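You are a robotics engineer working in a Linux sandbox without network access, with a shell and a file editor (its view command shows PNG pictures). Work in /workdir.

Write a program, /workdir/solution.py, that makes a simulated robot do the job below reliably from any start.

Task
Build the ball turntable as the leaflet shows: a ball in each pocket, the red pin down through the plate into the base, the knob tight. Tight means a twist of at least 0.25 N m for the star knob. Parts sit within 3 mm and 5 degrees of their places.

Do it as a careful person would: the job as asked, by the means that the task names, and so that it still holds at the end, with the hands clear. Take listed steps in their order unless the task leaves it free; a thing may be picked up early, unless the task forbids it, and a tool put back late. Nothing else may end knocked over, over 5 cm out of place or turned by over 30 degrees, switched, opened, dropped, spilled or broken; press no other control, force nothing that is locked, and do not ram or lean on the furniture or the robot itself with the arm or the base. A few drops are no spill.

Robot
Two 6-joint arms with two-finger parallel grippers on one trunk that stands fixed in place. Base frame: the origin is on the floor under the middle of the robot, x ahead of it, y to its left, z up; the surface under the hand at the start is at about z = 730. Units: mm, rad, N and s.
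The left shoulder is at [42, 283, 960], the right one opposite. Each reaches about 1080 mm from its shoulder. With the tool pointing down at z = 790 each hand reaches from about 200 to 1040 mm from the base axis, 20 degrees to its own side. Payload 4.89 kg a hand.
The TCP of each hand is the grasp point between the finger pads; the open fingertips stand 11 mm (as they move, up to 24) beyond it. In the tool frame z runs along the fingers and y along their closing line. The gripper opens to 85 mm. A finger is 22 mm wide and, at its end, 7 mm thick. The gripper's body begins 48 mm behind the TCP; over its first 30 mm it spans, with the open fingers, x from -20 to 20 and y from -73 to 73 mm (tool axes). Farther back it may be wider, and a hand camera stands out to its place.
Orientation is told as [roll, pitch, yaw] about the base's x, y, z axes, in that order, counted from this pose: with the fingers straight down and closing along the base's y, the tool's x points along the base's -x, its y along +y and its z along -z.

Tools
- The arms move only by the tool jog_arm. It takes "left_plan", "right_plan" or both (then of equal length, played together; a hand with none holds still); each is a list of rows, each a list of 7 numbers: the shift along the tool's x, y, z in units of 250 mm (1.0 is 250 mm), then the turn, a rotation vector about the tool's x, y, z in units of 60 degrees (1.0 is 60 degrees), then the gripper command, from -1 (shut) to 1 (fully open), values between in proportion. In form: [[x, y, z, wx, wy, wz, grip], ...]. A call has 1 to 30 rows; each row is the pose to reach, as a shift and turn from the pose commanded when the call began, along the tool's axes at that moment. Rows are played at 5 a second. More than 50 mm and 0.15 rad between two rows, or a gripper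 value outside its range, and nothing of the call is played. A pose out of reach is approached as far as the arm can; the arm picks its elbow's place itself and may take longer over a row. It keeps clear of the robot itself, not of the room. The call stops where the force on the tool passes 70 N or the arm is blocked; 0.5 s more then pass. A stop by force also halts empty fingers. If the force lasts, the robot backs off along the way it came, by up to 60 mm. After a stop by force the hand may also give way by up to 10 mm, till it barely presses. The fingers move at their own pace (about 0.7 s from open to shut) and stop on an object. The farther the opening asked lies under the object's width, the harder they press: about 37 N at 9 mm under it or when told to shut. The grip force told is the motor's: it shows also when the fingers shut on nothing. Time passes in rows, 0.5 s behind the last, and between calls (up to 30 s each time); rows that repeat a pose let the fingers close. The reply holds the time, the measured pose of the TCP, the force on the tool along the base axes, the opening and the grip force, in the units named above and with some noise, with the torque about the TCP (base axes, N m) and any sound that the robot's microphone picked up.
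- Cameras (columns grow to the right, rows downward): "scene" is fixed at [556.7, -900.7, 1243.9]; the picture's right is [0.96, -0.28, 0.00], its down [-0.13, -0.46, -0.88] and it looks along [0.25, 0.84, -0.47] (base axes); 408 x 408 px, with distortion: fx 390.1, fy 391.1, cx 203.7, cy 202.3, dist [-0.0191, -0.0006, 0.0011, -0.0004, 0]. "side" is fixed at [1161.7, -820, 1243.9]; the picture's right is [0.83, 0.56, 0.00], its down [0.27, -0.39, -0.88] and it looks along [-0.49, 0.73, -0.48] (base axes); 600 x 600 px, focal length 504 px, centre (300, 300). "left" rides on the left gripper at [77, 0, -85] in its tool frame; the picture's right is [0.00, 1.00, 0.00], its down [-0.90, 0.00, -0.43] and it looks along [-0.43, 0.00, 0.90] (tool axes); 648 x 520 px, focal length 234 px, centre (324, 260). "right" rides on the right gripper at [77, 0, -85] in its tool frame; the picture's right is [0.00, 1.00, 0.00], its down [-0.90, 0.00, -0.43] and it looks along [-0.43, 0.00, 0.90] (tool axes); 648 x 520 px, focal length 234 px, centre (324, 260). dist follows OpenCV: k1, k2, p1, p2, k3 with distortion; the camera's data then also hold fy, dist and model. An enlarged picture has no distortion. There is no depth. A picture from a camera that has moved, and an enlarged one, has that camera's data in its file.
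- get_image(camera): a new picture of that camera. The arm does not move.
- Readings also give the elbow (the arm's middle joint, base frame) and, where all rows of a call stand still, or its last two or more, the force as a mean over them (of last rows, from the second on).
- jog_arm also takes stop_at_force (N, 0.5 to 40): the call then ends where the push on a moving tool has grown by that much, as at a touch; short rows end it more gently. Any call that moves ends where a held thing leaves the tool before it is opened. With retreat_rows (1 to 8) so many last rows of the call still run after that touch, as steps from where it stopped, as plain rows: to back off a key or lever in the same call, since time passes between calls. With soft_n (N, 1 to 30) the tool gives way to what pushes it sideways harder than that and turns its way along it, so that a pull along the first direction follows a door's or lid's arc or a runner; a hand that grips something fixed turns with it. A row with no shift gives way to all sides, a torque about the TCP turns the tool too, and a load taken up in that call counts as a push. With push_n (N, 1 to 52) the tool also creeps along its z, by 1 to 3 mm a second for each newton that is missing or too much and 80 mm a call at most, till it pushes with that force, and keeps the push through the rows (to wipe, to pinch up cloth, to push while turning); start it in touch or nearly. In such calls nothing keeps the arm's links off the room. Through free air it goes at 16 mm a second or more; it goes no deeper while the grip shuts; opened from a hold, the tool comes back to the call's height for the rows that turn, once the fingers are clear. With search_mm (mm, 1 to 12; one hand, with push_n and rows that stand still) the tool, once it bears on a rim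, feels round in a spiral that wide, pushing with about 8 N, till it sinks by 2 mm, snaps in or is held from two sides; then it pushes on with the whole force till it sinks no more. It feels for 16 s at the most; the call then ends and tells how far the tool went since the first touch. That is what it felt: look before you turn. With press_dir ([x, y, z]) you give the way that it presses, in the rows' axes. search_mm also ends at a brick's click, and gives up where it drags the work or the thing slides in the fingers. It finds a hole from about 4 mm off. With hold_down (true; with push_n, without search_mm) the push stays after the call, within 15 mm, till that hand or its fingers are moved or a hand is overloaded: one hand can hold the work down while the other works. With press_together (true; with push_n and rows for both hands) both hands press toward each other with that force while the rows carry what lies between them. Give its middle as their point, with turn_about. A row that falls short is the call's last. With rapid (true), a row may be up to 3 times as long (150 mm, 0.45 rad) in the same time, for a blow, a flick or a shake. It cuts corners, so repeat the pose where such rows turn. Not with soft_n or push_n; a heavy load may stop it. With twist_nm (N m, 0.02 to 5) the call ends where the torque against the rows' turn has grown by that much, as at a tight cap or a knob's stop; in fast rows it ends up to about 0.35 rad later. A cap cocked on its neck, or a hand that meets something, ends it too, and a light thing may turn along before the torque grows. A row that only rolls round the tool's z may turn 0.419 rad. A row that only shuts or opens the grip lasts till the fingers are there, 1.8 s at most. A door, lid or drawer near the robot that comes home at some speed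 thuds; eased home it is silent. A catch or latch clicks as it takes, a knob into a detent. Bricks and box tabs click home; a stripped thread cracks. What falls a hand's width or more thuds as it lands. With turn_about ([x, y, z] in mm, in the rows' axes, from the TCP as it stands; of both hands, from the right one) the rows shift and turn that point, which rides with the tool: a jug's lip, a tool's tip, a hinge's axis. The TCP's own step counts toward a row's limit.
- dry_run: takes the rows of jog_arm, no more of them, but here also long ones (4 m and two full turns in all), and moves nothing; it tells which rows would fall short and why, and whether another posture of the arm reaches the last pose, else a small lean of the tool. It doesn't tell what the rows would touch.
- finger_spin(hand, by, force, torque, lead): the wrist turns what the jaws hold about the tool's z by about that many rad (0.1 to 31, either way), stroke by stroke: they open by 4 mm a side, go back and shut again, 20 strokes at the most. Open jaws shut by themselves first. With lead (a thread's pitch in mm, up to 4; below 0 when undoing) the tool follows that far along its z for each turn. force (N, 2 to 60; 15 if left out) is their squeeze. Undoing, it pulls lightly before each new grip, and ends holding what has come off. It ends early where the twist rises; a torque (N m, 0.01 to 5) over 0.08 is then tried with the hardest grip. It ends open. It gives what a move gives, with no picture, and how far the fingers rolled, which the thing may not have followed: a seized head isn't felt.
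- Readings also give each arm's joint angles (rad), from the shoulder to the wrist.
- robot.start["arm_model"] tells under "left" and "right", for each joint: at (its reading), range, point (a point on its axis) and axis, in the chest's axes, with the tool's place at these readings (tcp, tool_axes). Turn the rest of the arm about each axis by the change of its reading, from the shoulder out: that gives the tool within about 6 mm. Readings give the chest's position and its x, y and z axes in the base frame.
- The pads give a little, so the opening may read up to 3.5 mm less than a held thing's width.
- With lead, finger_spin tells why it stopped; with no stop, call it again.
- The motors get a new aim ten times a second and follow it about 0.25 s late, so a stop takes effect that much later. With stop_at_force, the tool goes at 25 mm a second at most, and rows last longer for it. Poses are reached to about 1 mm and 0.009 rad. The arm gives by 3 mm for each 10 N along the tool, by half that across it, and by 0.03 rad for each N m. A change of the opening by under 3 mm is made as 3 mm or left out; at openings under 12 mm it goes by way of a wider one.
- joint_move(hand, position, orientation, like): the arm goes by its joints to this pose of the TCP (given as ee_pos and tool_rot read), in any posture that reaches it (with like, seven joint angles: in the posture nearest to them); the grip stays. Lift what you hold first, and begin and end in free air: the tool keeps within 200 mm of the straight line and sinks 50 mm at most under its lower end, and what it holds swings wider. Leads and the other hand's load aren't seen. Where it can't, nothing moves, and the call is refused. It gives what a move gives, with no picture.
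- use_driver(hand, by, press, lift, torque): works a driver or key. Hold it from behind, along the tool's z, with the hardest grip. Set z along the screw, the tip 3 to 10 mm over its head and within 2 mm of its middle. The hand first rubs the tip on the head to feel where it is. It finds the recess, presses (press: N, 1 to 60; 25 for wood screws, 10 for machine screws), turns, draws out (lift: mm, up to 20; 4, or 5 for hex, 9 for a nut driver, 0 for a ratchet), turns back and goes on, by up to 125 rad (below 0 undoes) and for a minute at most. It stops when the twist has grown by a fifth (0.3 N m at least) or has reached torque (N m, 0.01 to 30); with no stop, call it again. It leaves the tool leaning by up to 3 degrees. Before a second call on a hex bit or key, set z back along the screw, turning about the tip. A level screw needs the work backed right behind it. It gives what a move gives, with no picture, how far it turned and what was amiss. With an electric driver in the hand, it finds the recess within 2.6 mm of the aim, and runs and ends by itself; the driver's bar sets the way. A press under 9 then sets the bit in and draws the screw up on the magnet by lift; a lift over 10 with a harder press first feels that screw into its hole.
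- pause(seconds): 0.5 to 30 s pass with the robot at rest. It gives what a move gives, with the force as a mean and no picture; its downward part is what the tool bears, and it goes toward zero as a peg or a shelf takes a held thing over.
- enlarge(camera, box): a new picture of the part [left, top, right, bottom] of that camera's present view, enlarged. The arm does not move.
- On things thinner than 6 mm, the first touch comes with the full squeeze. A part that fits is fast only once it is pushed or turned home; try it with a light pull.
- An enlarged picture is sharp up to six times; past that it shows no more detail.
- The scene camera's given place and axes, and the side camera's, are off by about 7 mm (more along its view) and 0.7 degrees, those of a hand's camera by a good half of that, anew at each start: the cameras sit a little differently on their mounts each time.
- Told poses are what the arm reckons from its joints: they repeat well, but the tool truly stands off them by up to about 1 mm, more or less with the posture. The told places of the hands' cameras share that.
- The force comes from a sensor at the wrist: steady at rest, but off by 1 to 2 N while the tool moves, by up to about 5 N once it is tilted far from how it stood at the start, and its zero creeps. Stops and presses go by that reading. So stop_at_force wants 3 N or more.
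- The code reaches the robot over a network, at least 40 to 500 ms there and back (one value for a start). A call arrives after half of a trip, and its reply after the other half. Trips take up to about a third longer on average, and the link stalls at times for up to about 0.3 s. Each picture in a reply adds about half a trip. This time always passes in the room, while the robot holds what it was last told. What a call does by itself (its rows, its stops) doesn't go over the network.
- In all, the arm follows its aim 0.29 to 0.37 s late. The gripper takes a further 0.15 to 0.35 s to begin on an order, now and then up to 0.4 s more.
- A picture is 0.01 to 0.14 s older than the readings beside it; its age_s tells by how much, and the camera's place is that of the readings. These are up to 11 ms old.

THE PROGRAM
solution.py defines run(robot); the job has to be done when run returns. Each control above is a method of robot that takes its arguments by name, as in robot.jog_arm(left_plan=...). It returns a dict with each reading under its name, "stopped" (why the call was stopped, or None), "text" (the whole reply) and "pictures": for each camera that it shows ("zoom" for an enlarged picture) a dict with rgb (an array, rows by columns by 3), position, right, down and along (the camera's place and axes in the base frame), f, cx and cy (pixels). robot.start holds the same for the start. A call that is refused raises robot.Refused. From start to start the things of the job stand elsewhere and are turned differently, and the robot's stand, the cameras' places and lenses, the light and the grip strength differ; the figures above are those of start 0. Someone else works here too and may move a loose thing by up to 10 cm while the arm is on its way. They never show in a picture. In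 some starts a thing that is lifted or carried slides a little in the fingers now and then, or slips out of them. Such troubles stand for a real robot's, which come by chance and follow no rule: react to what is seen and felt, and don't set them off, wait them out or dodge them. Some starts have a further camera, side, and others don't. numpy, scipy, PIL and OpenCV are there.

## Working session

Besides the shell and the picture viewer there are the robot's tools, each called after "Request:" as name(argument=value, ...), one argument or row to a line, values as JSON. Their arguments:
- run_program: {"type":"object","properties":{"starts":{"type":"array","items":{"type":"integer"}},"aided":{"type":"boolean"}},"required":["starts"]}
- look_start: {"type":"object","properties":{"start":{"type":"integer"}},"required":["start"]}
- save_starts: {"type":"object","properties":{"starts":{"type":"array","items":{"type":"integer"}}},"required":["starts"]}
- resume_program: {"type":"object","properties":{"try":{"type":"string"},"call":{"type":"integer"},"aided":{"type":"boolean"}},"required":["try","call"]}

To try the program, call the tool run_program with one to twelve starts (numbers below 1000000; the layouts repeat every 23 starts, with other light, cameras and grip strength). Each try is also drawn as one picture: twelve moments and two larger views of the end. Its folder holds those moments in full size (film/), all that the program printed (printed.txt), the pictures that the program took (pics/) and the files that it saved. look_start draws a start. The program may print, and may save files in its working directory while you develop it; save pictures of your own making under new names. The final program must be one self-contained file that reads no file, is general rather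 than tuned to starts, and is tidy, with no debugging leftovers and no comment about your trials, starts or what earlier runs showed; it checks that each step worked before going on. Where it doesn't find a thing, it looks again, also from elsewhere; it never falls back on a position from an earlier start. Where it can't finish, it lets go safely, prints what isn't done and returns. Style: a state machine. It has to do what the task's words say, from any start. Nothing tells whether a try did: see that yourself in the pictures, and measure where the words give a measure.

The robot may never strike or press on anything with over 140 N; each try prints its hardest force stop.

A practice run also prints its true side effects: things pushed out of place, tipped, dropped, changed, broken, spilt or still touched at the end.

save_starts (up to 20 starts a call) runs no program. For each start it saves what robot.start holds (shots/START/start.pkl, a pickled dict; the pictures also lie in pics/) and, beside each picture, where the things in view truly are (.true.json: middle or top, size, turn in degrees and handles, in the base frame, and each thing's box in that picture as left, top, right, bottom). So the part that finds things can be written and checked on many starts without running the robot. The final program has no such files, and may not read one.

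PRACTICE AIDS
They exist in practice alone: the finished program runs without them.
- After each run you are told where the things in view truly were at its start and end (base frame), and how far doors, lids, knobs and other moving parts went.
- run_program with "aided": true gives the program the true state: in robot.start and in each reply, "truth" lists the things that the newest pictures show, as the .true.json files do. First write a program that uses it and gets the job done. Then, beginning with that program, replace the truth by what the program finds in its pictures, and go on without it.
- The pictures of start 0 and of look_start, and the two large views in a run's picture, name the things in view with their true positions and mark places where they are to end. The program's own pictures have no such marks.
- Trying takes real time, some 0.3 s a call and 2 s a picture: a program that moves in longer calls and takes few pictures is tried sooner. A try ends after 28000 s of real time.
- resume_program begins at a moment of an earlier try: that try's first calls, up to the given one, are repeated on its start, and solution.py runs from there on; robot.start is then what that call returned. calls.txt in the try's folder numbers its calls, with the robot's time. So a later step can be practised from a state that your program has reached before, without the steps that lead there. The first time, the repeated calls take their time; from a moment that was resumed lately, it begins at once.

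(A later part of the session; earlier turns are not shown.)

```bash
cd /workdir && cat src/10_geometry.py src/20_hand.py src/30_parts.py
```

```text
"""Builds the ball turntable: cage, eight balls, plate, index pin, washer, star knob.

The program is a state machine (class Job). It sees with the two hand cameras, which it
first calibrates on the turntable's base. Lengths are in mm, angles in rad, forces in N.
"""
from dataclasses import dataclass, field, replace
from itertools import product

import cv2
import numpy as np
from scipy import ndimage
from scipy.optimize import least_squares
from scipy.spatial.transform import Rotation


class Setback(Exception):
    """A step did not work; the job looks again and goes on from what it sees."""


# ---------------------------------------------------------------------------- geometry

UP = np.array([0.0, 0.0, 1.0])
POINTING_DOWN = np.diag([-1.0, 1.0, -1.0])
DEG = np.pi / 180
TABLE = 730.0
TABLE_EDGE = 575.0      # the near one
CRUISE = 850.0          # TCP height at which the fingers pass over everything on the table


def length(vector):
    return np.linalg.norm(vector, axis=-1)


def unit(vector):
    return vector / np.maximum(length(vector), 1e-9)[..., None]


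def wrap(angle, period=2 * np.pi):
    return (angle + period / 2) % period - period / 2


def heading(angle):
    """The level unit vector(s) at this angle from the x axis."""
    return np.stack([np.cos(angle), np.sin(angle), np.zeros_like(angle)], axis=-1)


def bearing(vector):
    return np.arctan2(vector[..., 1], vector[..., 0])


def apart(a, b):
    """Distance as seen from above."""
    return length((a - b)[..., :2])


def at_height(point, z):
    return np.array([point[0], point[1], z])


def turn(rotation_vector):
    return cv2.Rodrigues(np.asarray(rotation_vector, float))[0]


def turn_vector(matrix):
    return Rotation.from_matrix(matrix).as_rotvec()


def swing(a, b):
    """Rotation vector of the shortest turn that takes direction a to direction b."""
    axis = np.cross(a, b)
    return unit(axis) * np.arctan2(length(axis), a @ b)


def tool_rotation(yaw, lean=0.0, towards=0.0):
    """Fingers down at this yaw, then leaned so that they point towards a bearing."""
    return turn(lean * heading(towards - np.pi / 2)) @ turn(yaw * UP) @ POINTING_DOWN


def circle(radius, z=0.0, count=48, centre=(0.0, 0.0)):
    angles = np.linspace(0, 2 * np.pi, count, endpoint=False)
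    return radius * heading(angles) + [centre[0], centre[1], z]


@dataclass
class Pose:
    pos: np.ndarray
    rot: np.ndarray = field(default_factory=lambda: np.eye(3))

    @property
    def axis(self):
        return self.rot[:, 2]

    @property
    def yaw(self):
        return bearing(self.rot[:, 0])

    def outer(self, points):
        return self.pos + points @ self.rot.T

    def inner(self, points):
        return (points - self.pos) @ self.rot

    def inverse(self):
        return Pose(-self.pos @ self.rot, self.rot.T)

    def shifted(self, shift):
        return Pose(self.pos + shift, self.rot)

    def raised_to(self, z):
        return Pose(at_height(self.pos, max(z, self.pos[2])), self.rot)

    def __matmul__(self, other):
        return Pose(self.outer(other.pos), self.rot @ other.rot)


def upright(point, yaw=0.0):
    return Pose(np.array(point, float), turn(yaw * UP))


# ---------------------------------------------------------------------------- arms

FULL_OPENING = 85.0
HALF_PAD = 11.0
CAMERA = np.array([77.0, 0.0, -85.0])
CAMERA_AXES = np.array([[0.0, 1.0, 0.0], [-0.9026, 0.0, -0.4305], [-0.4305, 0.0, 0.9026]]).T
ROW_SHIFT, ROW_TURN, ROWS_A_CALL = 45.0, 0.14, 20
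WRIST_ROLL = 2.9
SPARE_REACH = 8.0


def fingertip(opening):
    """How far the fingertips stand beyond the TCP; the linkage moves them on an arc."""
    return np.sqrt(57.5 ** 2 - (opening / 2 - 5.7) ** 2) - 33.0


def gripper_boxes(opening):
    """The hand as boxes in the tool frame: their low corners and their high corners."""
    pad, tip = opening / 2, fingertip(opening)
    finger = [[-HALF_PAD, pad, tip - 5, HALF_PAD, pad + 8, tip],
              [-HALF_PAD, pad, tip - 38, HALF_PAD, pad + 14, tip - 5],
              [-16, pad, tip - 46, 16, pad + 22, tip - 36],
              [-20, pad - 3, tip - 64, 20, min(pad + 42, 75), tip - 44]]
    mirrored = [[x0, -y1, z0, x1, -y0, z1] for x0, y0, z0, x1, y1, z1 in finger]
    body = [[-20, -75, -100, 20, 75, -40], [-42, -45, -290, 42, 45, -75],
            [60, -17, -122, 108, 17, -74]]
    boxes = np.array(finger + mirrored + body)
    return boxes[:, :3], boxes[:, 3:]


def box_corners(low, high):
    pick = np.indices((2, 2, 2)).reshape(3, -1).T.astype(bool)
    return np.where(pick, high[:, None], low[:, None])


class Hand:
    """One arm with its gripper, force sensor and camera."""

    def __init__(self, robot, name):
        self.robot, self.name = robot, name
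        self.mount_error = np.zeros(6)      # of the camera: shift in mm, turn in mrad
        self.frame_error = np.zeros(3)      # told position minus true position
        self.read(robot.start)
        self.aim, self.fixes = self.pose, 1
        self.opening = 0.0 if self.grip_force > 5 else min(self.width, FULL_OPENING)
        self.measure_links(robot.start)
        frame = robot.start["pictures"][name]
        self.frame_size, self.focal = np.array(frame["rgb"].shape[1::-1]), frame["f"]

    def measure_links(self, start):
        model = start["arm_model"][self.name]
        points, axes = np.array(model["point"]), np.array(model["axis"])
        across = axes[1]
        self.shoulder = points[0] + start["chest position"]
        self.arm_length = sum(length(np.cross(points[b] - points[a], across))
                              for a, b in ((1, 3), (3, 4)))
        self.side_step = (points[5] - points[0]) @ across
        self.wrist_link = abs((points[6] - points[5]) @ axes[5])
        self.tool_length = abs((model["tcp"] - points[5]) @ axes[6])

    def read(self, reply):
        told = Rotation.from_euler("xyz", reply[self.name + "_tool_rot"]).as_matrix()
        self.pose = Pose(np.array(reply[self.name + "_ee_pos"]) - self.frame_error,
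                         told @ POINTING_DOWN)
        self.force = np.array(reply[self.name + "_ft_force"])
        self.moment = np.array(reply[self.name + "_moment"])
        self.width = reply[self.name + "_width"]
        self.grip_force = reply[self.name + "_grip_force"]

    def set_errors(self, mount_error, frame_error):
        shift = self.frame_error - frame_error
        self.pose, self.aim = self.pose.shifted(shift), self.aim.shifted(shift)
        self.mount_error, self.frame_error = mount_error, frame_error

    def outward(self, point):
        """Bearing of the arm's plane when its wrist is over this point."""
        reach = point - self.shoulder
        return bearing(reach) - np.arcsin(self.side_step / max(length(reach[:2]), 150.0))

    def posture(self, pose):
        """The end of the forearm and the roll of the wrist for a pose of the tool."""
        wrist = pose.pos - self.tool_length * pose.axis
        across = heading(self.outward(wrist) + np.pi / 2)
        forward = unit(np.cross(pose.axis, across))
        roll = np.arctan2(-forward @ pose.rot[:, 1], -forward @ pose.rot[:, 0])
        return wrist - self.side_step * across - self.wrist_link * forward, roll

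    def spare_reach(self, pose):
        return self.arm_length - length(self.posture(pose)[0] - self.shoulder)

    def reaches(self, pose, spare=SPARE_REACH):
        return self.spare_reach(pose) >= spare and abs(self.posture(pose)[1]) <= WRIST_ROLL

    def margin_at(self, point):
        """The reach to spare with the fingers leaned far out towards this point."""
        outward = self.outward(point)
        return self.spare_reach(Pose(point, tool_rotation(outward, 45 * DEG, outward)))

    def within_reach(self, pose):
        """The pose, drawn in level towards the shoulder as far as the arm needs."""
        inward = -unit(at_height(pose.pos - self.shoulder, 0.0))
        for _ in range(4):
            pose = pose.shifted(inward * max(0.0, SPARE_REACH / 2 - self.spare_reach(pose)))
        return pose

    def lean_and_yaw(self, pose):
        """Orientation as a lean and a yaw, the yaw counted the way the wrist has to turn."""
        lean = swing(-UP, pose.axis)
        yaw = bearing(-(turn(-lean) @ pose.rot)[:, 0])
        joints = self.outward(pose.pos) + self.posture(pose)[1]
        return lean, joints + wrap(yaw - joints)

    def line(self, start, goal, step, turn_step=ROW_TURN):
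        """Poses along a straight line, one for each row."""
        (lean0, yaw0), (lean1, yaw1) = self.lean_and_yaw(start), self.lean_and_yaw(goal)
        angle = length(lean1 - lean0) + abs(yaw1 - yaw0)
        count = int(max(length(goal.pos - start.pos) / step, angle / turn_step)) + 1
        return [self.within_reach(Pose(
            start.pos + s * (goal.pos - start.pos),
            turn(lean0 + s * (lean1 - lean0)) @ tool_rotation(yaw0 + s * (yaw1 - yaw0))))
            for s in np.arange(1, count + 1) / count]

    def play(self, poses, **options):
        """Runs the poses as rows. Returns why the robot stopped early, or None."""
        grip = 2 * self.opening / FULL_OPENING - 1
        for first in range(0, len(poses), ROWS_A_CALL):
            part = poses[first:first + ROWS_A_CALL]
            steps = [self.aim.inverse() @ pose for pose in part]
            rows = [[*map(float, step.pos / 250), *map(float, turn_vector(step.rot) / (60 * DEG)),
                     grip] for step in steps]
            reply = self.robot.jog_arm(**{self.name + "_plan": rows}, **options)
            self.aim = part[-1]
            self.follow(reply, lost_track=bool(reply["stopped"]) or "push_n" in options)
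            if reply["stopped"]:
                return reply["stopped"]
        return None

    def follow(self, reply, lost_track):
        """Keeps `aim` at the pose that the robot was last commanded to.

        Rows count from that pose, and the readings only scatter round it, so they are averaged.
        """
        self.read(reply)
        shift = self.pose.pos - self.aim.pos
        twist = turn_vector(self.pose.rot @ self.aim.rot.T)
        if lost_track or length(shift) > 2.0 or length(twist) > 0.02:
            self.aim, self.fixes = self.pose, 0
        elif length(self.force) < 3.0:
            self.fixes = min(self.fixes + 1, 8)
            self.aim = Pose(self.aim.pos + shift / self.fixes,
                            turn(twist / self.fixes) @ self.aim.rot)

    def move(self, *goals, step=ROW_SHIFT, **options):
        """Goes through the goals in straight lines. Returns why it stopped early, or None."""
        poses = [self.aim]
        for goal in goals:
            poses += self.line(poses[-1], goal, step)
            poses.append(poses[-1])
        return self.play(poses[1:], **options)

    def travel(self, goal, height=CRUISE, step=ROW_SHIFT):
        """Goes up to a safe height, across, and down to the goal."""
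        stops = [self.within_reach(self.aim.raised_to(height))] if self.aim.pos[2] < height - 3 else []
        if goal.pos[2] < height - 3:
            stops.append(self.within_reach(goal.raised_to(height)))
        stopped = self.move(*stops, goal, step=step)
        if stopped:
            raise Setback(f"the {self.name} arm was stopped: {stopped}")

    def weigh(self):
        """The downward pull on the tool at rest."""
        self.play([self.aim] * 3)
        return -self.force[2]

    def feel_in(self):
        """From where the load bears on a rim, feels for the hole and presses it in."""
        down = [float(value) for value in -UP @ self.aim.rot]
        self.play([self.aim] * 3, push_n=8.0, search_mm=3.0, press_dir=down)

    def set_opening(self, opening):
        self.opening = opening
        self.play([self.aim] * 4)

    def rise(self, height=CRUISE):
        """Straight up, gently at first."""
        if self.aim.pos[2] < height - 3:
            self.move(self.within_reach(self.aim.raised_to(min(height, self.aim.pos[2] + 10))), step=10.0)
            self.move(self.within_reach(self.aim.raised_to(height)))

    def park(self):
        side = np.sign(self.shoulder[1])
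        place = Pose(self.shoulder + [460.0, side * 20.0, 50.0], tool_rotation(0.0))
        if length(self.aim.pos - place.pos) > 10:
            self.travel(place)

    def viewpoint(self, target, distance, roll=0.0, lean=0.0, aside=0.0):
        """A reachable pose from which the camera sees the target clear of the fingers."""
        sight = unit(np.array([-np.tan(22 * DEG), np.tan(aside), 1.0]))
        outward = self.outward(target)
        for lean in np.arange(lean, 50 * DEG, 3 * DEG):
            rot = tool_rotation(outward + roll, lean, outward)
            pose = Pose(target - rot @ (CAMERA + distance * sight), rot).raised_to(CRUISE)
            if self.reaches(pose):
                break
        return self.within_reach(pose)

    def look(self, box):
        """A picture of this part [left, top, right, bottom] of the camera's view."""
        reply = self.robot.enlarge(camera=self.name, box=[int(edge) for edge in box])
        return View(self, reply["pictures"]["zoom"])

    def inspect(self, points, margin, distance=200.0, roll=0.0, lean=0.0, aside=0.0):
        """Goes to a viewpoint and takes a picture of these points."""
        self.travel(self.viewpoint(np.atleast_2d(points).mean(axis=0), distance, roll, lean, aside))
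        return self.look_at(points, margin)

    def look_at(self, points, margin):
        """A picture enlarged round these points."""
        size = self.frame_size
        seen = (self.pose @ Pose(CAMERA, CAMERA_AXES)).inner(np.atleast_2d(points))
        depth = np.maximum(seen[:, 2:], 30.0)
        pixels = size / 2 + self.focal * seen[:, :2] / depth
        border = self.focal * margin / depth * length(seen)[:, None] / depth
        low, high = (pixels - border).min(axis=0), (pixels + border).max(axis=0)
        half = size / 2 * np.clip(np.max((high - low) / size), 1 / 6, 0.9)
        centre = np.clip((low + high) / 2, half, size - half)
        return self.look([*(centre - half), *(centre + half)])


# ---------------------------------------------------------------------------- parts
# A part's frame has its origin in the middle of its foot and z up its axis.

BASE_TOP = 20.0
SPINDLE_TOP = 76.0
BALL_RADIUS = 9.5
POCKETS = circle(41.0, count=8)
INDEX_HOLE = np.array([65.2, 0.0, 0.0])
CAGE_DISC, PLATE_DISC, PLATE_HUB = 6.0, 8.0, 24.0
WASHER_THICKNESS = 4.0
PIN_SHAFT, PIN_LENGTH = 36.6, 58.6
PLATE_SEAT = BASE_TOP + 2 * BALL_RADIUS
PIN_SEAT = PLATE_SEAT + PLATE_DISC - PIN_SHAFT
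WASHER_SEAT = PLATE_SEAT + PLATE_HUB
KNOB_SEAT = WASHER_SEAT + WASHER_THICKNESS

# The red marks beside the index holes, as radii and heights.
BASE_MARK = [(radius, BASE_TOP) for radius in (72.4, 73.1, 73.8)]
SIDE_MARK = [(75.0, z) for z in (6.0, 10.0, 14.0)]
PLATE_MARK = [(radius, PLATE_DISC) for radius in (72.4, 73.1, 73.8)]

# Weights on red, green and blue: what the inside of an outline has more of than the outside.
BRIGHT = np.array([1.0, 1.0, 1.0]) / 3
RED = np.array([1.0, -0.5, -0.5])
GREEN = np.array([-0.5, 1.0, -0.5])
YELLOW = np.array([0.5, 0.5, -1.0])
STEEL = np.array([-0.5, 0.0, 1.5])
STEEL_ON_GREEN = np.array([1.0, 0.0, 0.0])


@dataclass
class Outline:
    """A closed line on a part along which a picture shows an edge."""
    points: np.ndarray
    contrast: np.ndarray = None     # None: lighter or darker
    shown: np.ndarray = True


def facing(points, eye):
    """Where the wall of a round part faces the eye."""
    return np.sum(unit(points * [1, 1, 0]) * unit(eye - points), axis=1) > 0.2


def disc(radius, bottom, top, contrast, eye, count=72):
    foot = circle(radius, bottom, count)
    return [Outline(circle(radius, top, count), contrast), Outline(foot, contrast, facing(foot, eye))]


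def silhouette(points, eye, count=60):
    """The line round a convex body, given by points on it, as the eye sees it."""
    rays = (points - eye) @ turn(swing(UP, unit(points.mean(axis=0) - eye)))
    flat = (1000 * rays[:, :2] / rays[:, 2:]).astype(np.float32)
    hull = cv2.convexHull(flat, returnPoints=False)[:, 0]
    hull = np.append(hull, hull[0])
    along = np.append(0, np.cumsum(length(np.diff(flat[hull], axis=0))))
    stations = np.linspace(0, along[-1], count, endpoint=False)
    return np.stack([np.interp(stations, along, points[hull, k]) for k in range(3)], axis=1)


def base_rim(eye):
    rim = circle(75.0, BASE_TOP, 72)
    return Outline(rim, GREEN, ~facing(rim, eye))


def base_outlines(eye):
    return [Outline(circle(48.15, BASE_TOP, 90), STEEL_ON_GREEN),
            Outline(circle(33.95, BASE_TOP, 72), -STEEL_ON_GREEN), base_rim(eye)]


def cage_outlines(eye):
    pockets = [Outline(circle(9.53, CAGE_DISC, 14, pocket), -YELLOW - BRIGHT / 3) for pocket in POCKETS]
    return disc(56.0, 0.0, CAGE_DISC, YELLOW + BRIGHT / 3, eye) + pockets


def plate_outlines(eye):
    return disc(74.9, 0.3, PLATE_DISC - 0.3, BRIGHT, eye) + [Outline(circle(19.85, PLATE_HUB - 1.2, 24))]


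def ball_outlines(eye):
    centre = BALL_RADIUS * UP
    ring = circle(BALL_RADIUS, 0.0, 72) @ turn(swing(UP, unit(centre - eye))).T
    return [Outline(centre + ring, BRIGHT)]


def pin_outlines(eye):
    top = circle(7.0, PIN_LENGTH, 30)
    head = silhouette(np.vstack([circle(8.45, PIN_SHAFT), circle(8.45, PIN_LENGTH - 2.2), top]), eye)
    shaft = silhouette(np.vstack([circle(5.0, 2.1), circle(5.0, PIN_SHAFT)]), eye, 40)
    return [Outline(head, RED), Outline(top, BRIGHT, facing(top, eye)),
            Outline(shaft, shown=shaft[:, 2] < 26)]


def washer_outlines(eye):
    foot, bore = circle(17.95, 0.5, 60), circle(8.3, 0.5, 36)
    far_side = facing(bore, -eye)
    return [Outline(circle(17.75, 3.75, 60)), Outline(foot, YELLOW, facing(foot, eye)),
            Outline(circle(8.55, 3.75, 36), shown=~far_side), Outline(bore, shown=far_side)]


def star(z):
    angles = np.linspace(0, 2 * np.pi, 72, endpoint=False)
    return (22.08 + 1.71 * np.cos(6 * angles))[:, None] * heading(angles) + z * UP


def knob_outlines(eye):
    near, far = (star(24.5), star(13.7)) if eye[2] > 19 else (star(13.7), star(24.5))
    boss = circle(11.8, 0.5, 40)
    from_below, past_star = eye[2] < 0, length(eye[:2]) > 1.3 * eye[2]
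    return [Outline(near),
            Outline(far, -BRIGHT, facing(far, eye)),
            Outline(boss, shown=from_below | (past_star & facing(boss, eye))),
            Outline(circle(5.2, 0.6, 24), -BRIGHT, from_below)]


@dataclass(frozen=True, eq=False)
class Part:
    """What is known of a part beforehand."""
    name: str
    outlines: callable
    profile: tuple              # cylinders that it is made of: radius, bottom, top
    cue: Outline                # a level rim that gives it away from afar
    period: float = 0.0         # of its outlines round the axis; 0 if they are round
    foot: float = 0.0           # over the table, where it waits
    rests: tuple = (0, 12, 24, 36)      # tilts in degrees that it may lie at after a fall
    width: float = 0.0          # between the fingers
    grip_height: float = 0.0
    grip_depths: tuple = ()     # of the fingertips beyond that point: the least and the best
    grip_floor: float = 0.0     # the fingers stay above this height

    @property
    def radius(self):
        return max(radius for radius, _, _ in self.profile)

    @property
    def height(self):
        return max(top for _, _, top in self.profile)


BASE = Part("base", base_outlines, ((75, 0, BASE_TOP), (8, BASE_TOP, 67), (5, 67, SPINDLE_TOP)),
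            Outline(circle(75, BASE_TOP, 240), GREEN))
SPINDLE = replace(BASE, name="spindle", profile=BASE.profile[1:])
CAGE = Part("cage", cage_outlines, ((56, 0, CAGE_DISC), (15, CAGE_DISC, 18)),
            Outline(circle(56, 5, 180), YELLOW), period=45 * DEG,
            width=30, grip_height=13, grip_depths=(3, 6), grip_floor=8)
PLATE = Part("plate", plate_outlines, ((75, 0, PLATE_DISC), (20, PLATE_DISC, PLATE_HUB)),
             Outline(circle(75, 6, 240), BRIGHT),
             width=40, grip_height=17, grip_depths=(3.5, 7), grip_floor=10)
BALL = Part("ball", ball_outlines, ((BALL_RADIUS, 0, 2 * BALL_RADIUS),),
            Outline(circle(7.5, BALL_RADIUS), STEEL),
            width=19, grip_height=BALL_RADIUS, grip_depths=(3.2, 6.5), grip_floor=2)
PIN = Part("pin", pin_outlines, ((5, 0, PIN_SHAFT), (8.5, PIN_SHAFT, PIN_LENGTH)),
           Outline(circle(10, 47), RED), rests=(0, 70, 85),
           width=17, grip_height=51, grip_depths=(2, 11), grip_floor=38)
WASHER = Part("washer", washer_outlines, ((18, 0, WASHER_THICKNESS),),
              Outline(circle(18, 3.8)), foot=16,
              width=36, grip_height=2, grip_depths=(-0.4, 6), grip_floor=-4.5)
KNOB = Part("knob", knob_outlines, ((12, 0, 13), (24, 13, 25), (12, 25, 27)),
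            Outline(star(24.5)), period=60 * DEG, rests=(0, 53, 90, 180),
            width=43.5, grip_height=19, grip_depths=(2, 9), grip_floor=6)


@dataclass(eq=False)
class Thing:
    """A part where it was seen."""
    part: Part
    pose: Pose
    support: float = 1.0    # share of its outlines that the pictures bore out

    @property
    def middle(self):
        return self.pose.outer(self.part.height / 2 * UP)

    @property
    def grip_point(self):
        return self.pose.outer(self.part.grip_height * UP)

    @property
    def bottom(self):
        """The height of its lowest point."""
        rims = [circle(radius, z) for radius, *ends in self.part.profile for z in ends]
        return self.pose.outer(np.vstack(rims))[:, 2].min()

    @property
    def fallen(self):
        """Whether it lies otherwise than such a part waits."""
        return self.pose.axis[2] < 0.9999 or abs(self.pose.pos[2] - TABLE - self.part.foot) > 0.1

    def settled(self):
        """The thing exactly level, and on the table or its stand, if it is nearly so."""
        if self.pose.axis[2] < np.cos(4 * DEG):
            return self
        foot = self.middle - self.part.height / 2 * UP
        for level in (TABLE, TABLE + self.part.foot):
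            if abs(foot[2] - level) < 2:
                foot[2] = level
        return replace(self, pose=upright(foot, self.pose.yaw))
```

```bash
cd /workdir && cat src/40_vision.py src/50_table.py
```

```text
# ---------------------------------------------------------------------------- seeing

ON_TABLE = np.array([5.0, 5.0, 0.0, 0.0, 0.0, 0.3])     # leeway of a fit: shifts, then turns
ANY_HEIGHT = np.array([20.0, 20.0, 20.0, 0.0, 0.0, 0.0])
ANY_WAY = np.array([5.0, 5.0, 5.0, 0.1, 0.1, 0.3])


def sample(image, pixels, outside=np.nan):
    """The image at these pixel positions, which may have any shape."""
    flat = np.clip(pixels, -9, 9999).astype(np.float32).reshape(-1, 2)
    rows = np.resize(flat, (-(-len(flat) // 1024), 1024, 2))
    values = cv2.remap(image, rows, None, cv2.INTER_LINEAR, borderValue=(outside,) * 3)
    return values.reshape(rows.size // 2, -1)[:len(flat)].reshape(pixels.shape[:-1] + image.shape[2:])


class View:
    """A picture from a hand camera, and where it was taken from."""

    def __init__(self, hand, picture):
        self.hand = hand
        self.told = Pose(np.array(picture["position"]),
                         np.array([picture["right"], picture["down"], picture["along"]]).T)
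        self.focal = picture["f"]
        self.centre = np.array([picture["cx"], picture["cy"]]) - 0.5
        self.rgb = cv2.GaussianBlur(picture["rgb"].astype(np.float32), (0, 0), 1.0)
        self.correct(hand.mount_error, hand.frame_error)
        self.clear = np.ones(self.rgb.shape[:2], np.float32)
        for corners in box_corners(*gripper_boxes(hand.width))[:-2]:
            self.paint(self.clear, hand.pose.outer(corners))

    def correct(self, mount_error, frame_error):
        self.camera = self.told.shifted(-frame_error) @ Pose(mount_error[:3], turn(mount_error[3:] / 1000))

    def paint(self, mask, corners):
        """Zeroes the mask where it shows the convex body with these corners."""
        if self.camera.inner(corners)[:, 2].min() > 0:
            pixels = np.clip(self.project(corners), -9999, 9999).astype(np.int32)
            cv2.fillConvexPoly(mask, cv2.convexHull(pixels), 0.0)

    def hide(self, thing):
        """Leaves out of account what the thing covers."""
        for radius, bottom, top in thing.part.profile:
            rims = np.vstack([circle(radius + 1, bottom - 0.5), circle(radius + 1, top + 0.5)])
            self.paint(self.clear, thing.pose.outer(rims))

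    def project(self, points):
        seen = self.camera.inner(points)
        return self.centre + self.focal * seen[..., :2] / np.maximum(seen[..., 2:], 1.0)

    def scale(self, point):
        """Pixels for each mm at that point."""
        return self.focal / max(self.camera.inner(point)[2], 1.0)

    def shows(self, points):
        return sample(self.clear, self.project(points), 0.0) > 0.99

    def colours(self, points):
        """Logarithms of red, green and blue where these points appear; nan where they don't."""
        colours = np.log(sample(self.rgb, self.project(points)) + 10)
        return np.where(self.shows(points)[..., None], colours, np.nan)

    def trace(self, outlines, pose):
        """The outlines of a part at a pose: points, inward normals in the picture, contrasts."""
        pieces = []
        for line in outlines(pose.inner(self.camera.pos)):
            pixels = self.project(pose.outer(line.points))
            tangents = np.roll(pixels, -1, axis=0) - np.roll(pixels, 1, axis=0)
            normals = unit(tangents[:, ::-1] * [1, -1])
            normals *= np.sign(np.sum(normals * (pixels.mean(axis=0) - pixels)))
            contrasts = np.tile(np.zeros(3) if line.contrast is None else line.contrast, (len(pixels), 1))
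            keep = np.broadcast_to(line.shown, len(pixels))
            pieces.append((line.points[keep], normals[keep], contrasts[keep]))
        return [np.concatenate(column) for column in zip(*pieces)]

    def edges(self, outlines, pose, reach):
        """Looks for the edge within `reach` mm of each visible point of the outlines."""
        points, normals, contrasts = self.trace(outlines, pose)
        visible = self.shows(pose.outer(points))
        points, normals, contrasts = points[visible], normals[visible], contrasts[visible]
        if not len(points):
            return Edges(self, points, normals, normals, np.zeros(0, bool))
        pixels = self.project(pose.outer(points))
        span = int(max(5, reach * self.scale(pose.pos))) + 2
        steps = np.arange(-span, span + 1.0)
        profiles = sample(self.rgb, pixels[:, None] + steps[:, None] * normals[:, None])
        slopes = np.nan_to_num(rise(profiles[:, 2:] - profiles[:, :-2], contrasts[:, None]))
        slopes -= ndimage.uniform_filter1d(np.maximum(slopes, 0), 13, axis=1, mode="nearest")
        best = np.argmax(slopes * (1 - 0.6 * (steps[1:-1] / span) ** 2), axis=1)
        rows, peak = np.arange(len(points)), np.clip(best, 1, slopes.shape[1] - 2)
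        before, at, after = (slopes[rows, peak + k] for k in (-1, 0, 1))
        offset = 0.5 * (before - after) / np.minimum(before - 2 * at + after, -1e-6)
        found = (peak == best) & (np.abs(offset) < 1) & (at > 1.2)
        places = pixels + (steps[peak + 1] + np.clip(offset, -1, 1))[:, None] * normals
        return Edges(self, points, places, normals, found)


def rise(differences, contrasts):
    """How much colour differences go the way of their contrasts (either way, for none)."""
    return np.where(contrasts.any(axis=-1), np.sum(differences * contrasts, axis=-1),
                    length(differences) / np.sqrt(3))


@dataclass
class Edges:
    """Points on a part, and where one picture shows the edges that belong to them."""
    view: View
    points: np.ndarray
    places: np.ndarray
    normals: np.ndarray
    found: np.ndarray

    def misses(self, pose):
        """In pixels."""
        off = self.view.project(pose.outer(self.points)) - self.places
        return np.sum(off * self.normals, axis=1)[self.found]

    def hits(self, pose):
        """How many edges lie on the outlines, give or take the error of this one view."""
        misses, normals, scale = self.misses(pose), self.normals[self.found], self.view.scale(pose.pos)
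        shift = robust_solve(lambda shift: misses + normals @ shift, np.zeros(2),
                             np.full(2, 0.02 * scale), 0.3 * scale)
        shift *= min(1.0, 0.8 * scale / max(length(shift), 1e-6))
        return np.sum(np.abs(misses + normals @ shift) < 0.5 + 0.3 * scale)


def robust_solve(residuals, start, leeway, tolerance):
    """Least squares that ignores outliers and keeps near the start; no leeway, no change."""
    free = np.flatnonzero(leeway)
    values = np.array(start, float)
    for _ in range(5):
        now = residuals(values)
        nudges = np.eye(len(values))[free] * leeway * 1e-3
        slopes = np.stack([(residuals(values + nudge) - now) / 1e-3 for nudge in nudges], axis=1)
        weighted = slopes.T / (1 + (now / tolerance) ** 2) / (1 + tolerance ** 2)
        pull = (values - start)[free] / leeway[free]
        values[free] -= leeway[free] * np.linalg.solve(weighted @ slopes + np.eye(len(free)),
                                                       weighted @ now + pull)
    return values


def fit(outlines, views, guess, leeway=ON_TABLE, reach=3.0, axes=np.eye(3), pivot=0.0):
    """Moves the outlines onto the edges in the views; returns the pose and its support.

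    The leeway counts along and about `axes`; turns are about the point `pivot` mm up the part.
    """
    def moved(values):
        rot = turn(axes @ values[3:]) @ guess.rot
        return Pose(guess.pos + axes @ values[:3] + pivot * (guess.axis - rot[:, 2]), rot)

    values, edges = np.zeros(6), []
    for width in (reach, reach, (reach + 1) / 2, 1.0):
        edges = [view.edges(outlines, moved(values), width) for view in views]
        tolerance = max(0.5, width * np.mean([view.scale(guess.pos) for view in views]) / 6)
        values = robust_solve(lambda v: np.concatenate([e.misses(moved(v)) for e in edges]),
                              values, leeway, tolerance)
    pose = moved(values)
    edges = [view.edges(outlines, pose, 2.0) for view in views]
    return pose, sum(e.hits(pose) for e in edges) / max(20, sum(len(e.points) for e in edges))


def grid(radius, step, heights=(0.0,)):
    ticks = np.arange(-radius, radius + step / 2, step)
    return np.stack(np.meshgrid(ticks, ticks, heights), axis=-1).reshape(-1, 3)


def best_guesses(outlines, views, poses, shifts, step):
    """The poses, the best first, each at the shift where its outlines part the most colours."""
    guesses = []
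    for pose in poses:
        score, count = np.zeros(len(shifts)), 0
        for view in views:
            points, normals, contrasts = view.trace(outlines, pose)
            pixels = view.project(pose.outer(points) + shifts[:, None])
            across = normals * max(1.5, 0.7 * step * view.scale(pose.pos))
            inside, outside = (np.log(sample(view.rgb, pixels + side * across) + 10) for side in (1, -1))
            votes = np.nan_to_num(np.tanh(rise(inside - outside, contrasts) / 0.15))
            score += np.sum(votes * sample(view.clear, pixels, 0.0), axis=1)
            count += len(points)
        guesses.append((score.max() / count, pose.shifted(shifts[score.argmax()])))
    return [pose for _, pose in sorted(guesses, key=lambda guess: -guess[0])]


def spins(part, step):
    """Turns about a part's axis that make its outlines differ."""
    return [turn(angle * UP) for angle in np.arange(0, part.period or step, step) - part.period / 2]


def locate(part, views, guess, radius, leeway=ON_TABLE, outlines=None):
    """Finds a part within `radius` mm of the guess."""
    if part is BALL:
        return locate_ball(views, guess, radius)
    outlines, step = outlines or part.outlines, max(1.5, radius / 8)
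    poses = [Pose(guess.pos, guess.rot @ spin) for spin in spins(part, 5 * DEG)]
    rough = best_guesses(outlines, views, poses, grid(radius, step), step)[0]
    return Thing(part, *fit(outlines, views, rough, leeway, reach=1.3 * step))


def locate_fallen(part, views, place):
    """Finds a part, however it lies, that has the middle of its cue near the place."""
    pivot = part.cue.points[0, 2]
    if part is BALL:
        return locate_ball(views, upright(place - pivot * UP), 6.0, np.arange(-8.0, 9))
    fields = [edge_directions(view, place) for view in views]
    leans = [turn(tilt * DEG * heading(angle)) for tilt in part.rests
             for angle in np.arange(0, 360, 12 if tilt % 180 else 360) * DEG]
    guesses = []
    for rot in (lean @ spin for lean in leans for spin in spins(part, 15 * DEG)):
        pose = Pose(place - pivot * rot[:, 2], rot)
        lift = max(-14.0, TABLE - Thing(part, pose).bottom)
        shifts, scores = grid(10.0, 2.0, np.arange(lift, max(lift, 14.0) + 1, 2.0)), 0.0
        for view, field in zip(views, fields):
            points, normals, _ = view.trace(part.outlines, pose)
            seen = sample(field, view.project(pose.outer(points) + shifts[:, None]), 0.0)
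            scores += np.einsum("spk,pk->s", seen, doubled(normals)) / len(points)
        guesses.append((scores.max(), pose.shifted(shifts[scores.argmax()])))
    found = []
    for _, pose in sorted(guesses, key=lambda guess: -guess[0])[:12]:
        for reach in (4.0, 2.0):
            pose, support = fit(part.outlines, views, pose, ANY_WAY, reach, pose.rot, pivot)
        found.append(Thing(part, pose, support))
    return max(found, key=lambda thing: thing.support * (thing.bottom > TABLE - 4))


def doubled(vectors):
    """Plane vectors with their angles doubled, so that opposite ones agree."""
    x, y = vectors[..., 0], vectors[..., 1]
    return np.stack([x * x - y * y, 2 * x * y], axis=-1)


def fine_slopes(view, point):
    """The picture's slopes without its shading; the faintest true edge has about length 1."""
    image = np.log(view.rgb @ BRIGHT + 10).astype(np.float32)
    fine = max(0.6, 0.15 * view.scale(point))
    image = cv2.GaussianBlur(image, (0, 0), fine) - cv2.GaussianBlur(image, (0, 0), 3 * fine)
    return (np.dstack(np.gradient(image)[::-1]) * fine / 0.004).astype(np.float32)


def edge_directions(view, point):
    slopes = fine_slopes(view, point)
    directions = doubled(slopes) * (view.clear / (length(slopes) ** 2 + 1))[..., None]
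    return cv2.GaussianBlur(directions, (0, 0), 0.9 * view.scale(point))


def roundness(view, centres):
    """For each of these centres, how much of a ball's faint outline the view shows round it."""
    middle = centres.mean(axis=0)
    ring = ball_outlines(view.camera.pos - middle + BALL_RADIUS * UP)[0].points - BALL_RADIUS * UP
    pixels = view.project(middle + ring)
    along = unit(np.roll(pixels, -1, axis=0) - np.roll(pixels, 1, axis=0))
    pixels = view.project(centres[:, None] + ring)
    slope = sample(fine_slopes(view, middle), pixels, 0.0)
    across, along = (np.sum(slope * way, axis=-1) for way in (along[:, ::-1] * [1, -1], along))
    across = ndimage.uniform_filter1d(across, 3, axis=1, mode="wrap")
    votes = (across ** 2 - along ** 2) / (across ** 2 + along ** 2 + 1)
    return np.mean(votes * sample(view.clear, pixels, 0.0), axis=1)


def locate_ball(views, guess, radius, heights=(0.0,)):
    """Finds a ball within `radius` mm of the guess, and at one of these heights over it."""
    centre = guess.pos + BALL_RADIUS * UP
    step = max(0.4, 1.2 / np.mean([view.scale(centre) for view in views]))
    for _ in range(2):
        centres = centre + grid(radius, step, heights)
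        scores = np.mean([roundness(view, centres) for view in views], axis=0)
        centre, radius, step, heights = centres[scores.argmax()], step, step / 4, (0.0,)
    return Thing(BALL, upright(centre - BALL_RADIUS * UP), scores.max())


def red_mark(views, pose, mark):
    """The pose of a disc, turned so that its x axis points at its red mark; or None."""
    angles = np.arange(0, 360, 0.25) * DEG
    places = np.array([radius * heading(angles) + z * UP for radius, z in mark])
    redness = []
    for view in views:
        shown = facing(places[0], pose.inner(view.camera.pos)) | (mark is not SIDE_MARK)
        redness.extend(np.where(shown, view.colours(pose.outer(places)) @ RED, np.nan))
    redness = np.ma.masked_invalid(np.clip(redness, 0.1, 0.7)).mean(axis=0).filled(np.nan)
    redness = np.nan_to_num(redness - np.fmax(np.roll(redness, 16), np.roll(redness, -16)))
    peak = ndimage.uniform_filter1d(redness, 9, mode="wrap").argmax()
    if redness[peak] < 0.15:
        return None
    offsets = wrap(angles - angles[peak])
    weights = np.maximum(redness, 0) * (np.abs(offsets) < 3 * DEG)
    return Pose(pose.pos, pose.rot @ turn((angles[peak] + np.average(offsets, weights=weights)) * UP))


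def calibrate(hand, views, guess):
    """The camera's mounting error and the base's pose, from views of the base; or None."""
    leeway = np.array([4.0, 4.0, 8.0, 8.0, 8.0, 8.0, 20.0, 20.0, 20.0])

    def seen_alone(view):
        pose = best_guesses(base_outlines, [view], [guess], grid(25.0, 2.5), 2.5)[0]
        for reach in (6.0, 2.0):
            pose = fit(base_outlines, [view], pose, ANY_HEIGHT, reach)[0]
        return view.edges(base_outlines, pose, 1.0)

    def base_at(values):
        for view in views:
            view.correct(values[:6], hand.frame_error)
        return guess.shifted(values[6:])

    def misses(values):
        base = base_at(values)
        return np.concatenate([e.misses(base) for e in edges])

    values = np.append(hand.mount_error, np.zeros(3))
    edges = [seen_alone(view) for view in views]
    for tolerance in (30.0, 3.0, 0.5):
        values = robust_solve(misses, values, leeway, tolerance)
    for _ in range(2):
        base = base_at(values)
        edges = [view.edges(base_outlines, base, 1.0) for view in views]
        values = robust_solve(misses, values, leeway, 0.4)
    base = base_at(values)
    if min(e.hits(base) / max(100, len(e.points)) for e in edges) < 0.55:
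        return None
    return values[:6], base


# ---------------------------------------------------------------------------- the table

CELL = 2.0
MAP = np.stack(np.meshgrid(np.arange(480, 1160, CELL), np.arange(-640, 640, CELL), [TABLE],
                           indexing="ij"), axis=-1)[:, :, 0]


def rim_scores(part, views, foot):
    """For each cell of the map, how well the edges round it match the part's rim."""
    rim, signed = part.cue.points, part.cue.contrast is not None
    directions, seen = np.zeros(MAP.shape[:2], complex), np.zeros(MAP.shape[:2])
    for view in views:
        image = view.colours(MAP + (foot + rim[0, 2]) * UP)
        slopes = np.gradient(image, axis=0) + 1j * np.gradient(image, axis=1)
        slope = slopes @ part.cue.contrast if signed else np.sqrt(slopes ** 2 @ BRIGHT)
        seen += np.isfinite(slope)
        slope = np.nan_to_num(slope)
        slope /= np.abs(slope) + 0.05
        directions += slope if signed else slope ** 2
    directions /= seen + 0.5

    half = int((length(rim[:, :2]).max() + 4) / CELL) + 2
    scores = []
    for yaw in np.arange(0, part.period, 10 * DEG) if part is KNOB else [0.0]:
        points = (rim[:, 0] + 1j * rim[:, 1]) * np.exp(1j * yaw) / CELL
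        normals = np.exp(1j * np.angle(1j * (np.roll(points, -1) - np.roll(points, 1))))
        kernel = np.zeros((2 * half + 1,) * 2, complex)
        cells = tuple(np.round(axis).astype(int) + half for axis in (points.real, points.imag))
        np.add.at(kernel, cells, (normals if signed else normals ** 2) / len(points))
        kernel = ndimage.gaussian_filter(kernel, 0.7)
        scores.append(sum(cv2.filter2D(take(directions), -1, take(kernel)) for take in (np.real, np.imag)))
    return np.max(scores, axis=0)


def gleam(views, foot):
    """How much brighter than its surroundings a colourless spot is, as a steel ball is."""
    centre, gleams = foot + BALL_RADIUS * UP, []
    for view in views:
        square = turn(swing(UP, unit(view.camera.pos - centre))).T
        inside = view.colours(centre + np.vstack([circle(r, count=12) for r in (1.5, 3.5, 5.5)]) @ square)
        around = view.colours(centre + circle(14.0, count=24) @ square)
        if np.isfinite(inside).all() and np.isfinite(around).all():
            tint = abs(np.median(inside[:, 0] - inside[:, 2]))
            gleams.append(np.quantile(inside @ BRIGHT, 0.8) - np.quantile(around[:, 2], 0.7)
                          - max(0.0, 2 * tint - 0.4))
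    return np.median(gleams) if gleams else 0.0


def emptiness(view, foot):
    """1 if the far wall of a pocket shows cream, 0 if a ball hides it; nan if the view can't tell."""
    sight = unit(foot - view.camera.pos)
    if not np.cos(55 * DEG) < -sight[2] < np.cos(18 * DEG):
        return np.nan
    far = heading(bearing(sight) + np.radians(np.arange(-24, 25, 6)))
    wall = view.colours(foot + BALL_RADIUS * far + 4.5 * UP) @ YELLOW
    middle = view.colours(foot + circle(2.0, BALL_RADIUS, 9)) @ YELLOW
    cage = view.colours(foot + circle(13.0, CAGE_DISC, 24)) @ YELLOW
    if not np.isfinite(wall + middle).all() or np.isfinite(cage).sum() < 12:
        return np.nan
    return (np.median(wall) - np.median(middle)) / max(0.1, np.nanquantile(cage, 0.7) - np.median(middle))


def find(part, views, known, count):
    """Such parts waiting on the table, away from the things that are known; the surest first."""
    scores = rim_scores(part, views, part.foot)
    for thing in known:
        scores[apart(MAP, thing.pose.pos) < thing.part.radius + 0.5 * part.radius] = 0
    peaks = np.argwhere((scores == ndimage.maximum_filter(scores, 9)) & (scores > 0.08))
    found = []
    for i, j in peaks[np.argsort(-scores[tuple(peaks.T)])][:count + 7]:
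        foot = MAP[i, j] + part.foot * UP
        showing = [view for view in views if view.shows(foot + part.cue.points[0, 2] * UP)]
        if showing:
            found.append(locate(part, showing, upright(foot), 4.5))
            if part is BALL:
                found[-1].support += 0.3 * gleam(showing, foot) - 0.15
    return sorted((thing for thing in found if thing.support > 0.33), key=lambda t: -t.support)


def suspects(part, views, known):
    """Places, the likeliest first, where a fallen part may have the middle of its cue."""
    heights = np.arange(4.0, 66.0, 6.0)
    scores = np.array([rim_scores(part, views, z - part.cue.points[0, 2]) for z in heights])
    for thing in known:
        if thing.part is part:
            scores[:, apart(MAP, thing.pose.pos) < 1.5 * part.radius] = 0
    scores[:, MAP[..., 0] < TABLE_EDGE] = 0
    peaks = np.argwhere((scores == ndimage.maximum_filter(scores, (len(heights) * 2, 15, 15))) & (scores > 0.1))
    return [MAP[i, j] + heights[k] * UP for k, i, j in peaks[np.argsort(-scores[tuple(peaks.T)])]]


def surface(thing):
    """Points on the top and sides of a thing."""
    if thing.part is BALL:
        rings = [circle(BALL_RADIUS * np.cos(a), BALL_RADIUS * (1 + np.sin(a)), 30)
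                 for a in np.linspace(0, np.pi / 2, 8)]
        return thing.pose.pos + np.vstack(rings)
    rings = []
    for radius, bottom, top in thing.part.profile:
        rings += [circle(radius, z, int(2.5 * radius) + 6) for z in np.arange(top, bottom, -4.0)]
        rings += [circle(r, top, int(1.5 * r) + 4) for r in np.arange(radius - 4, 0, -4.0)]
    return thing.pose.outer(np.vstack(rings))


def clutter_map(view, things):
    """For each pixel: 1 on something unknown, -1 on the bare table, 0 where it can't be told."""
    colours = np.log(view.rgb + 10)
    brightness = colours @ BRIGHT
    tints = colours - brightness[..., None]
    grey = (length(tints) < 0.15) & (view.clear > 0)
    if not grey.any():
        return np.zeros_like(view.clear)
    odd = length(tints - np.median(tints[grey], axis=0)) > 0.16
    odd |= brightness > np.median(brightness[grey]) + 0.6
    verdict = np.where(odd, 1, -1).astype(np.float32) * view.clear
    for thing in things:
        for radius, bottom, top in thing.part.profile:
            rims = np.vstack([circle(radius + 2, bottom - 1, 24), circle(radius + 2, top + 1, 24)])
            view.paint(verdict, thing.pose.outer(rims))
    return verdict


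def clutter(views, things):
    """Points in everything on the table that is not a part, carved out with the views."""
    verdicts = [clutter_map(view, things) for view in views]
    points, layers = MAP.reshape(-1, 3), []
    for z in np.arange(2.0, 36.0, 4.0):
        said = np.array([sample(verdict, view.project(points + z * UP), 0.0)
                         for view, verdict in zip(views, verdicts)])
        points = points[(said.max(axis=0) > 0.5) & (said.min(axis=0) > -0.5)]
        if not len(points):
            break
        layers.append(points + z * UP)
    return np.vstack(layers or [np.zeros((0, 3))])
```

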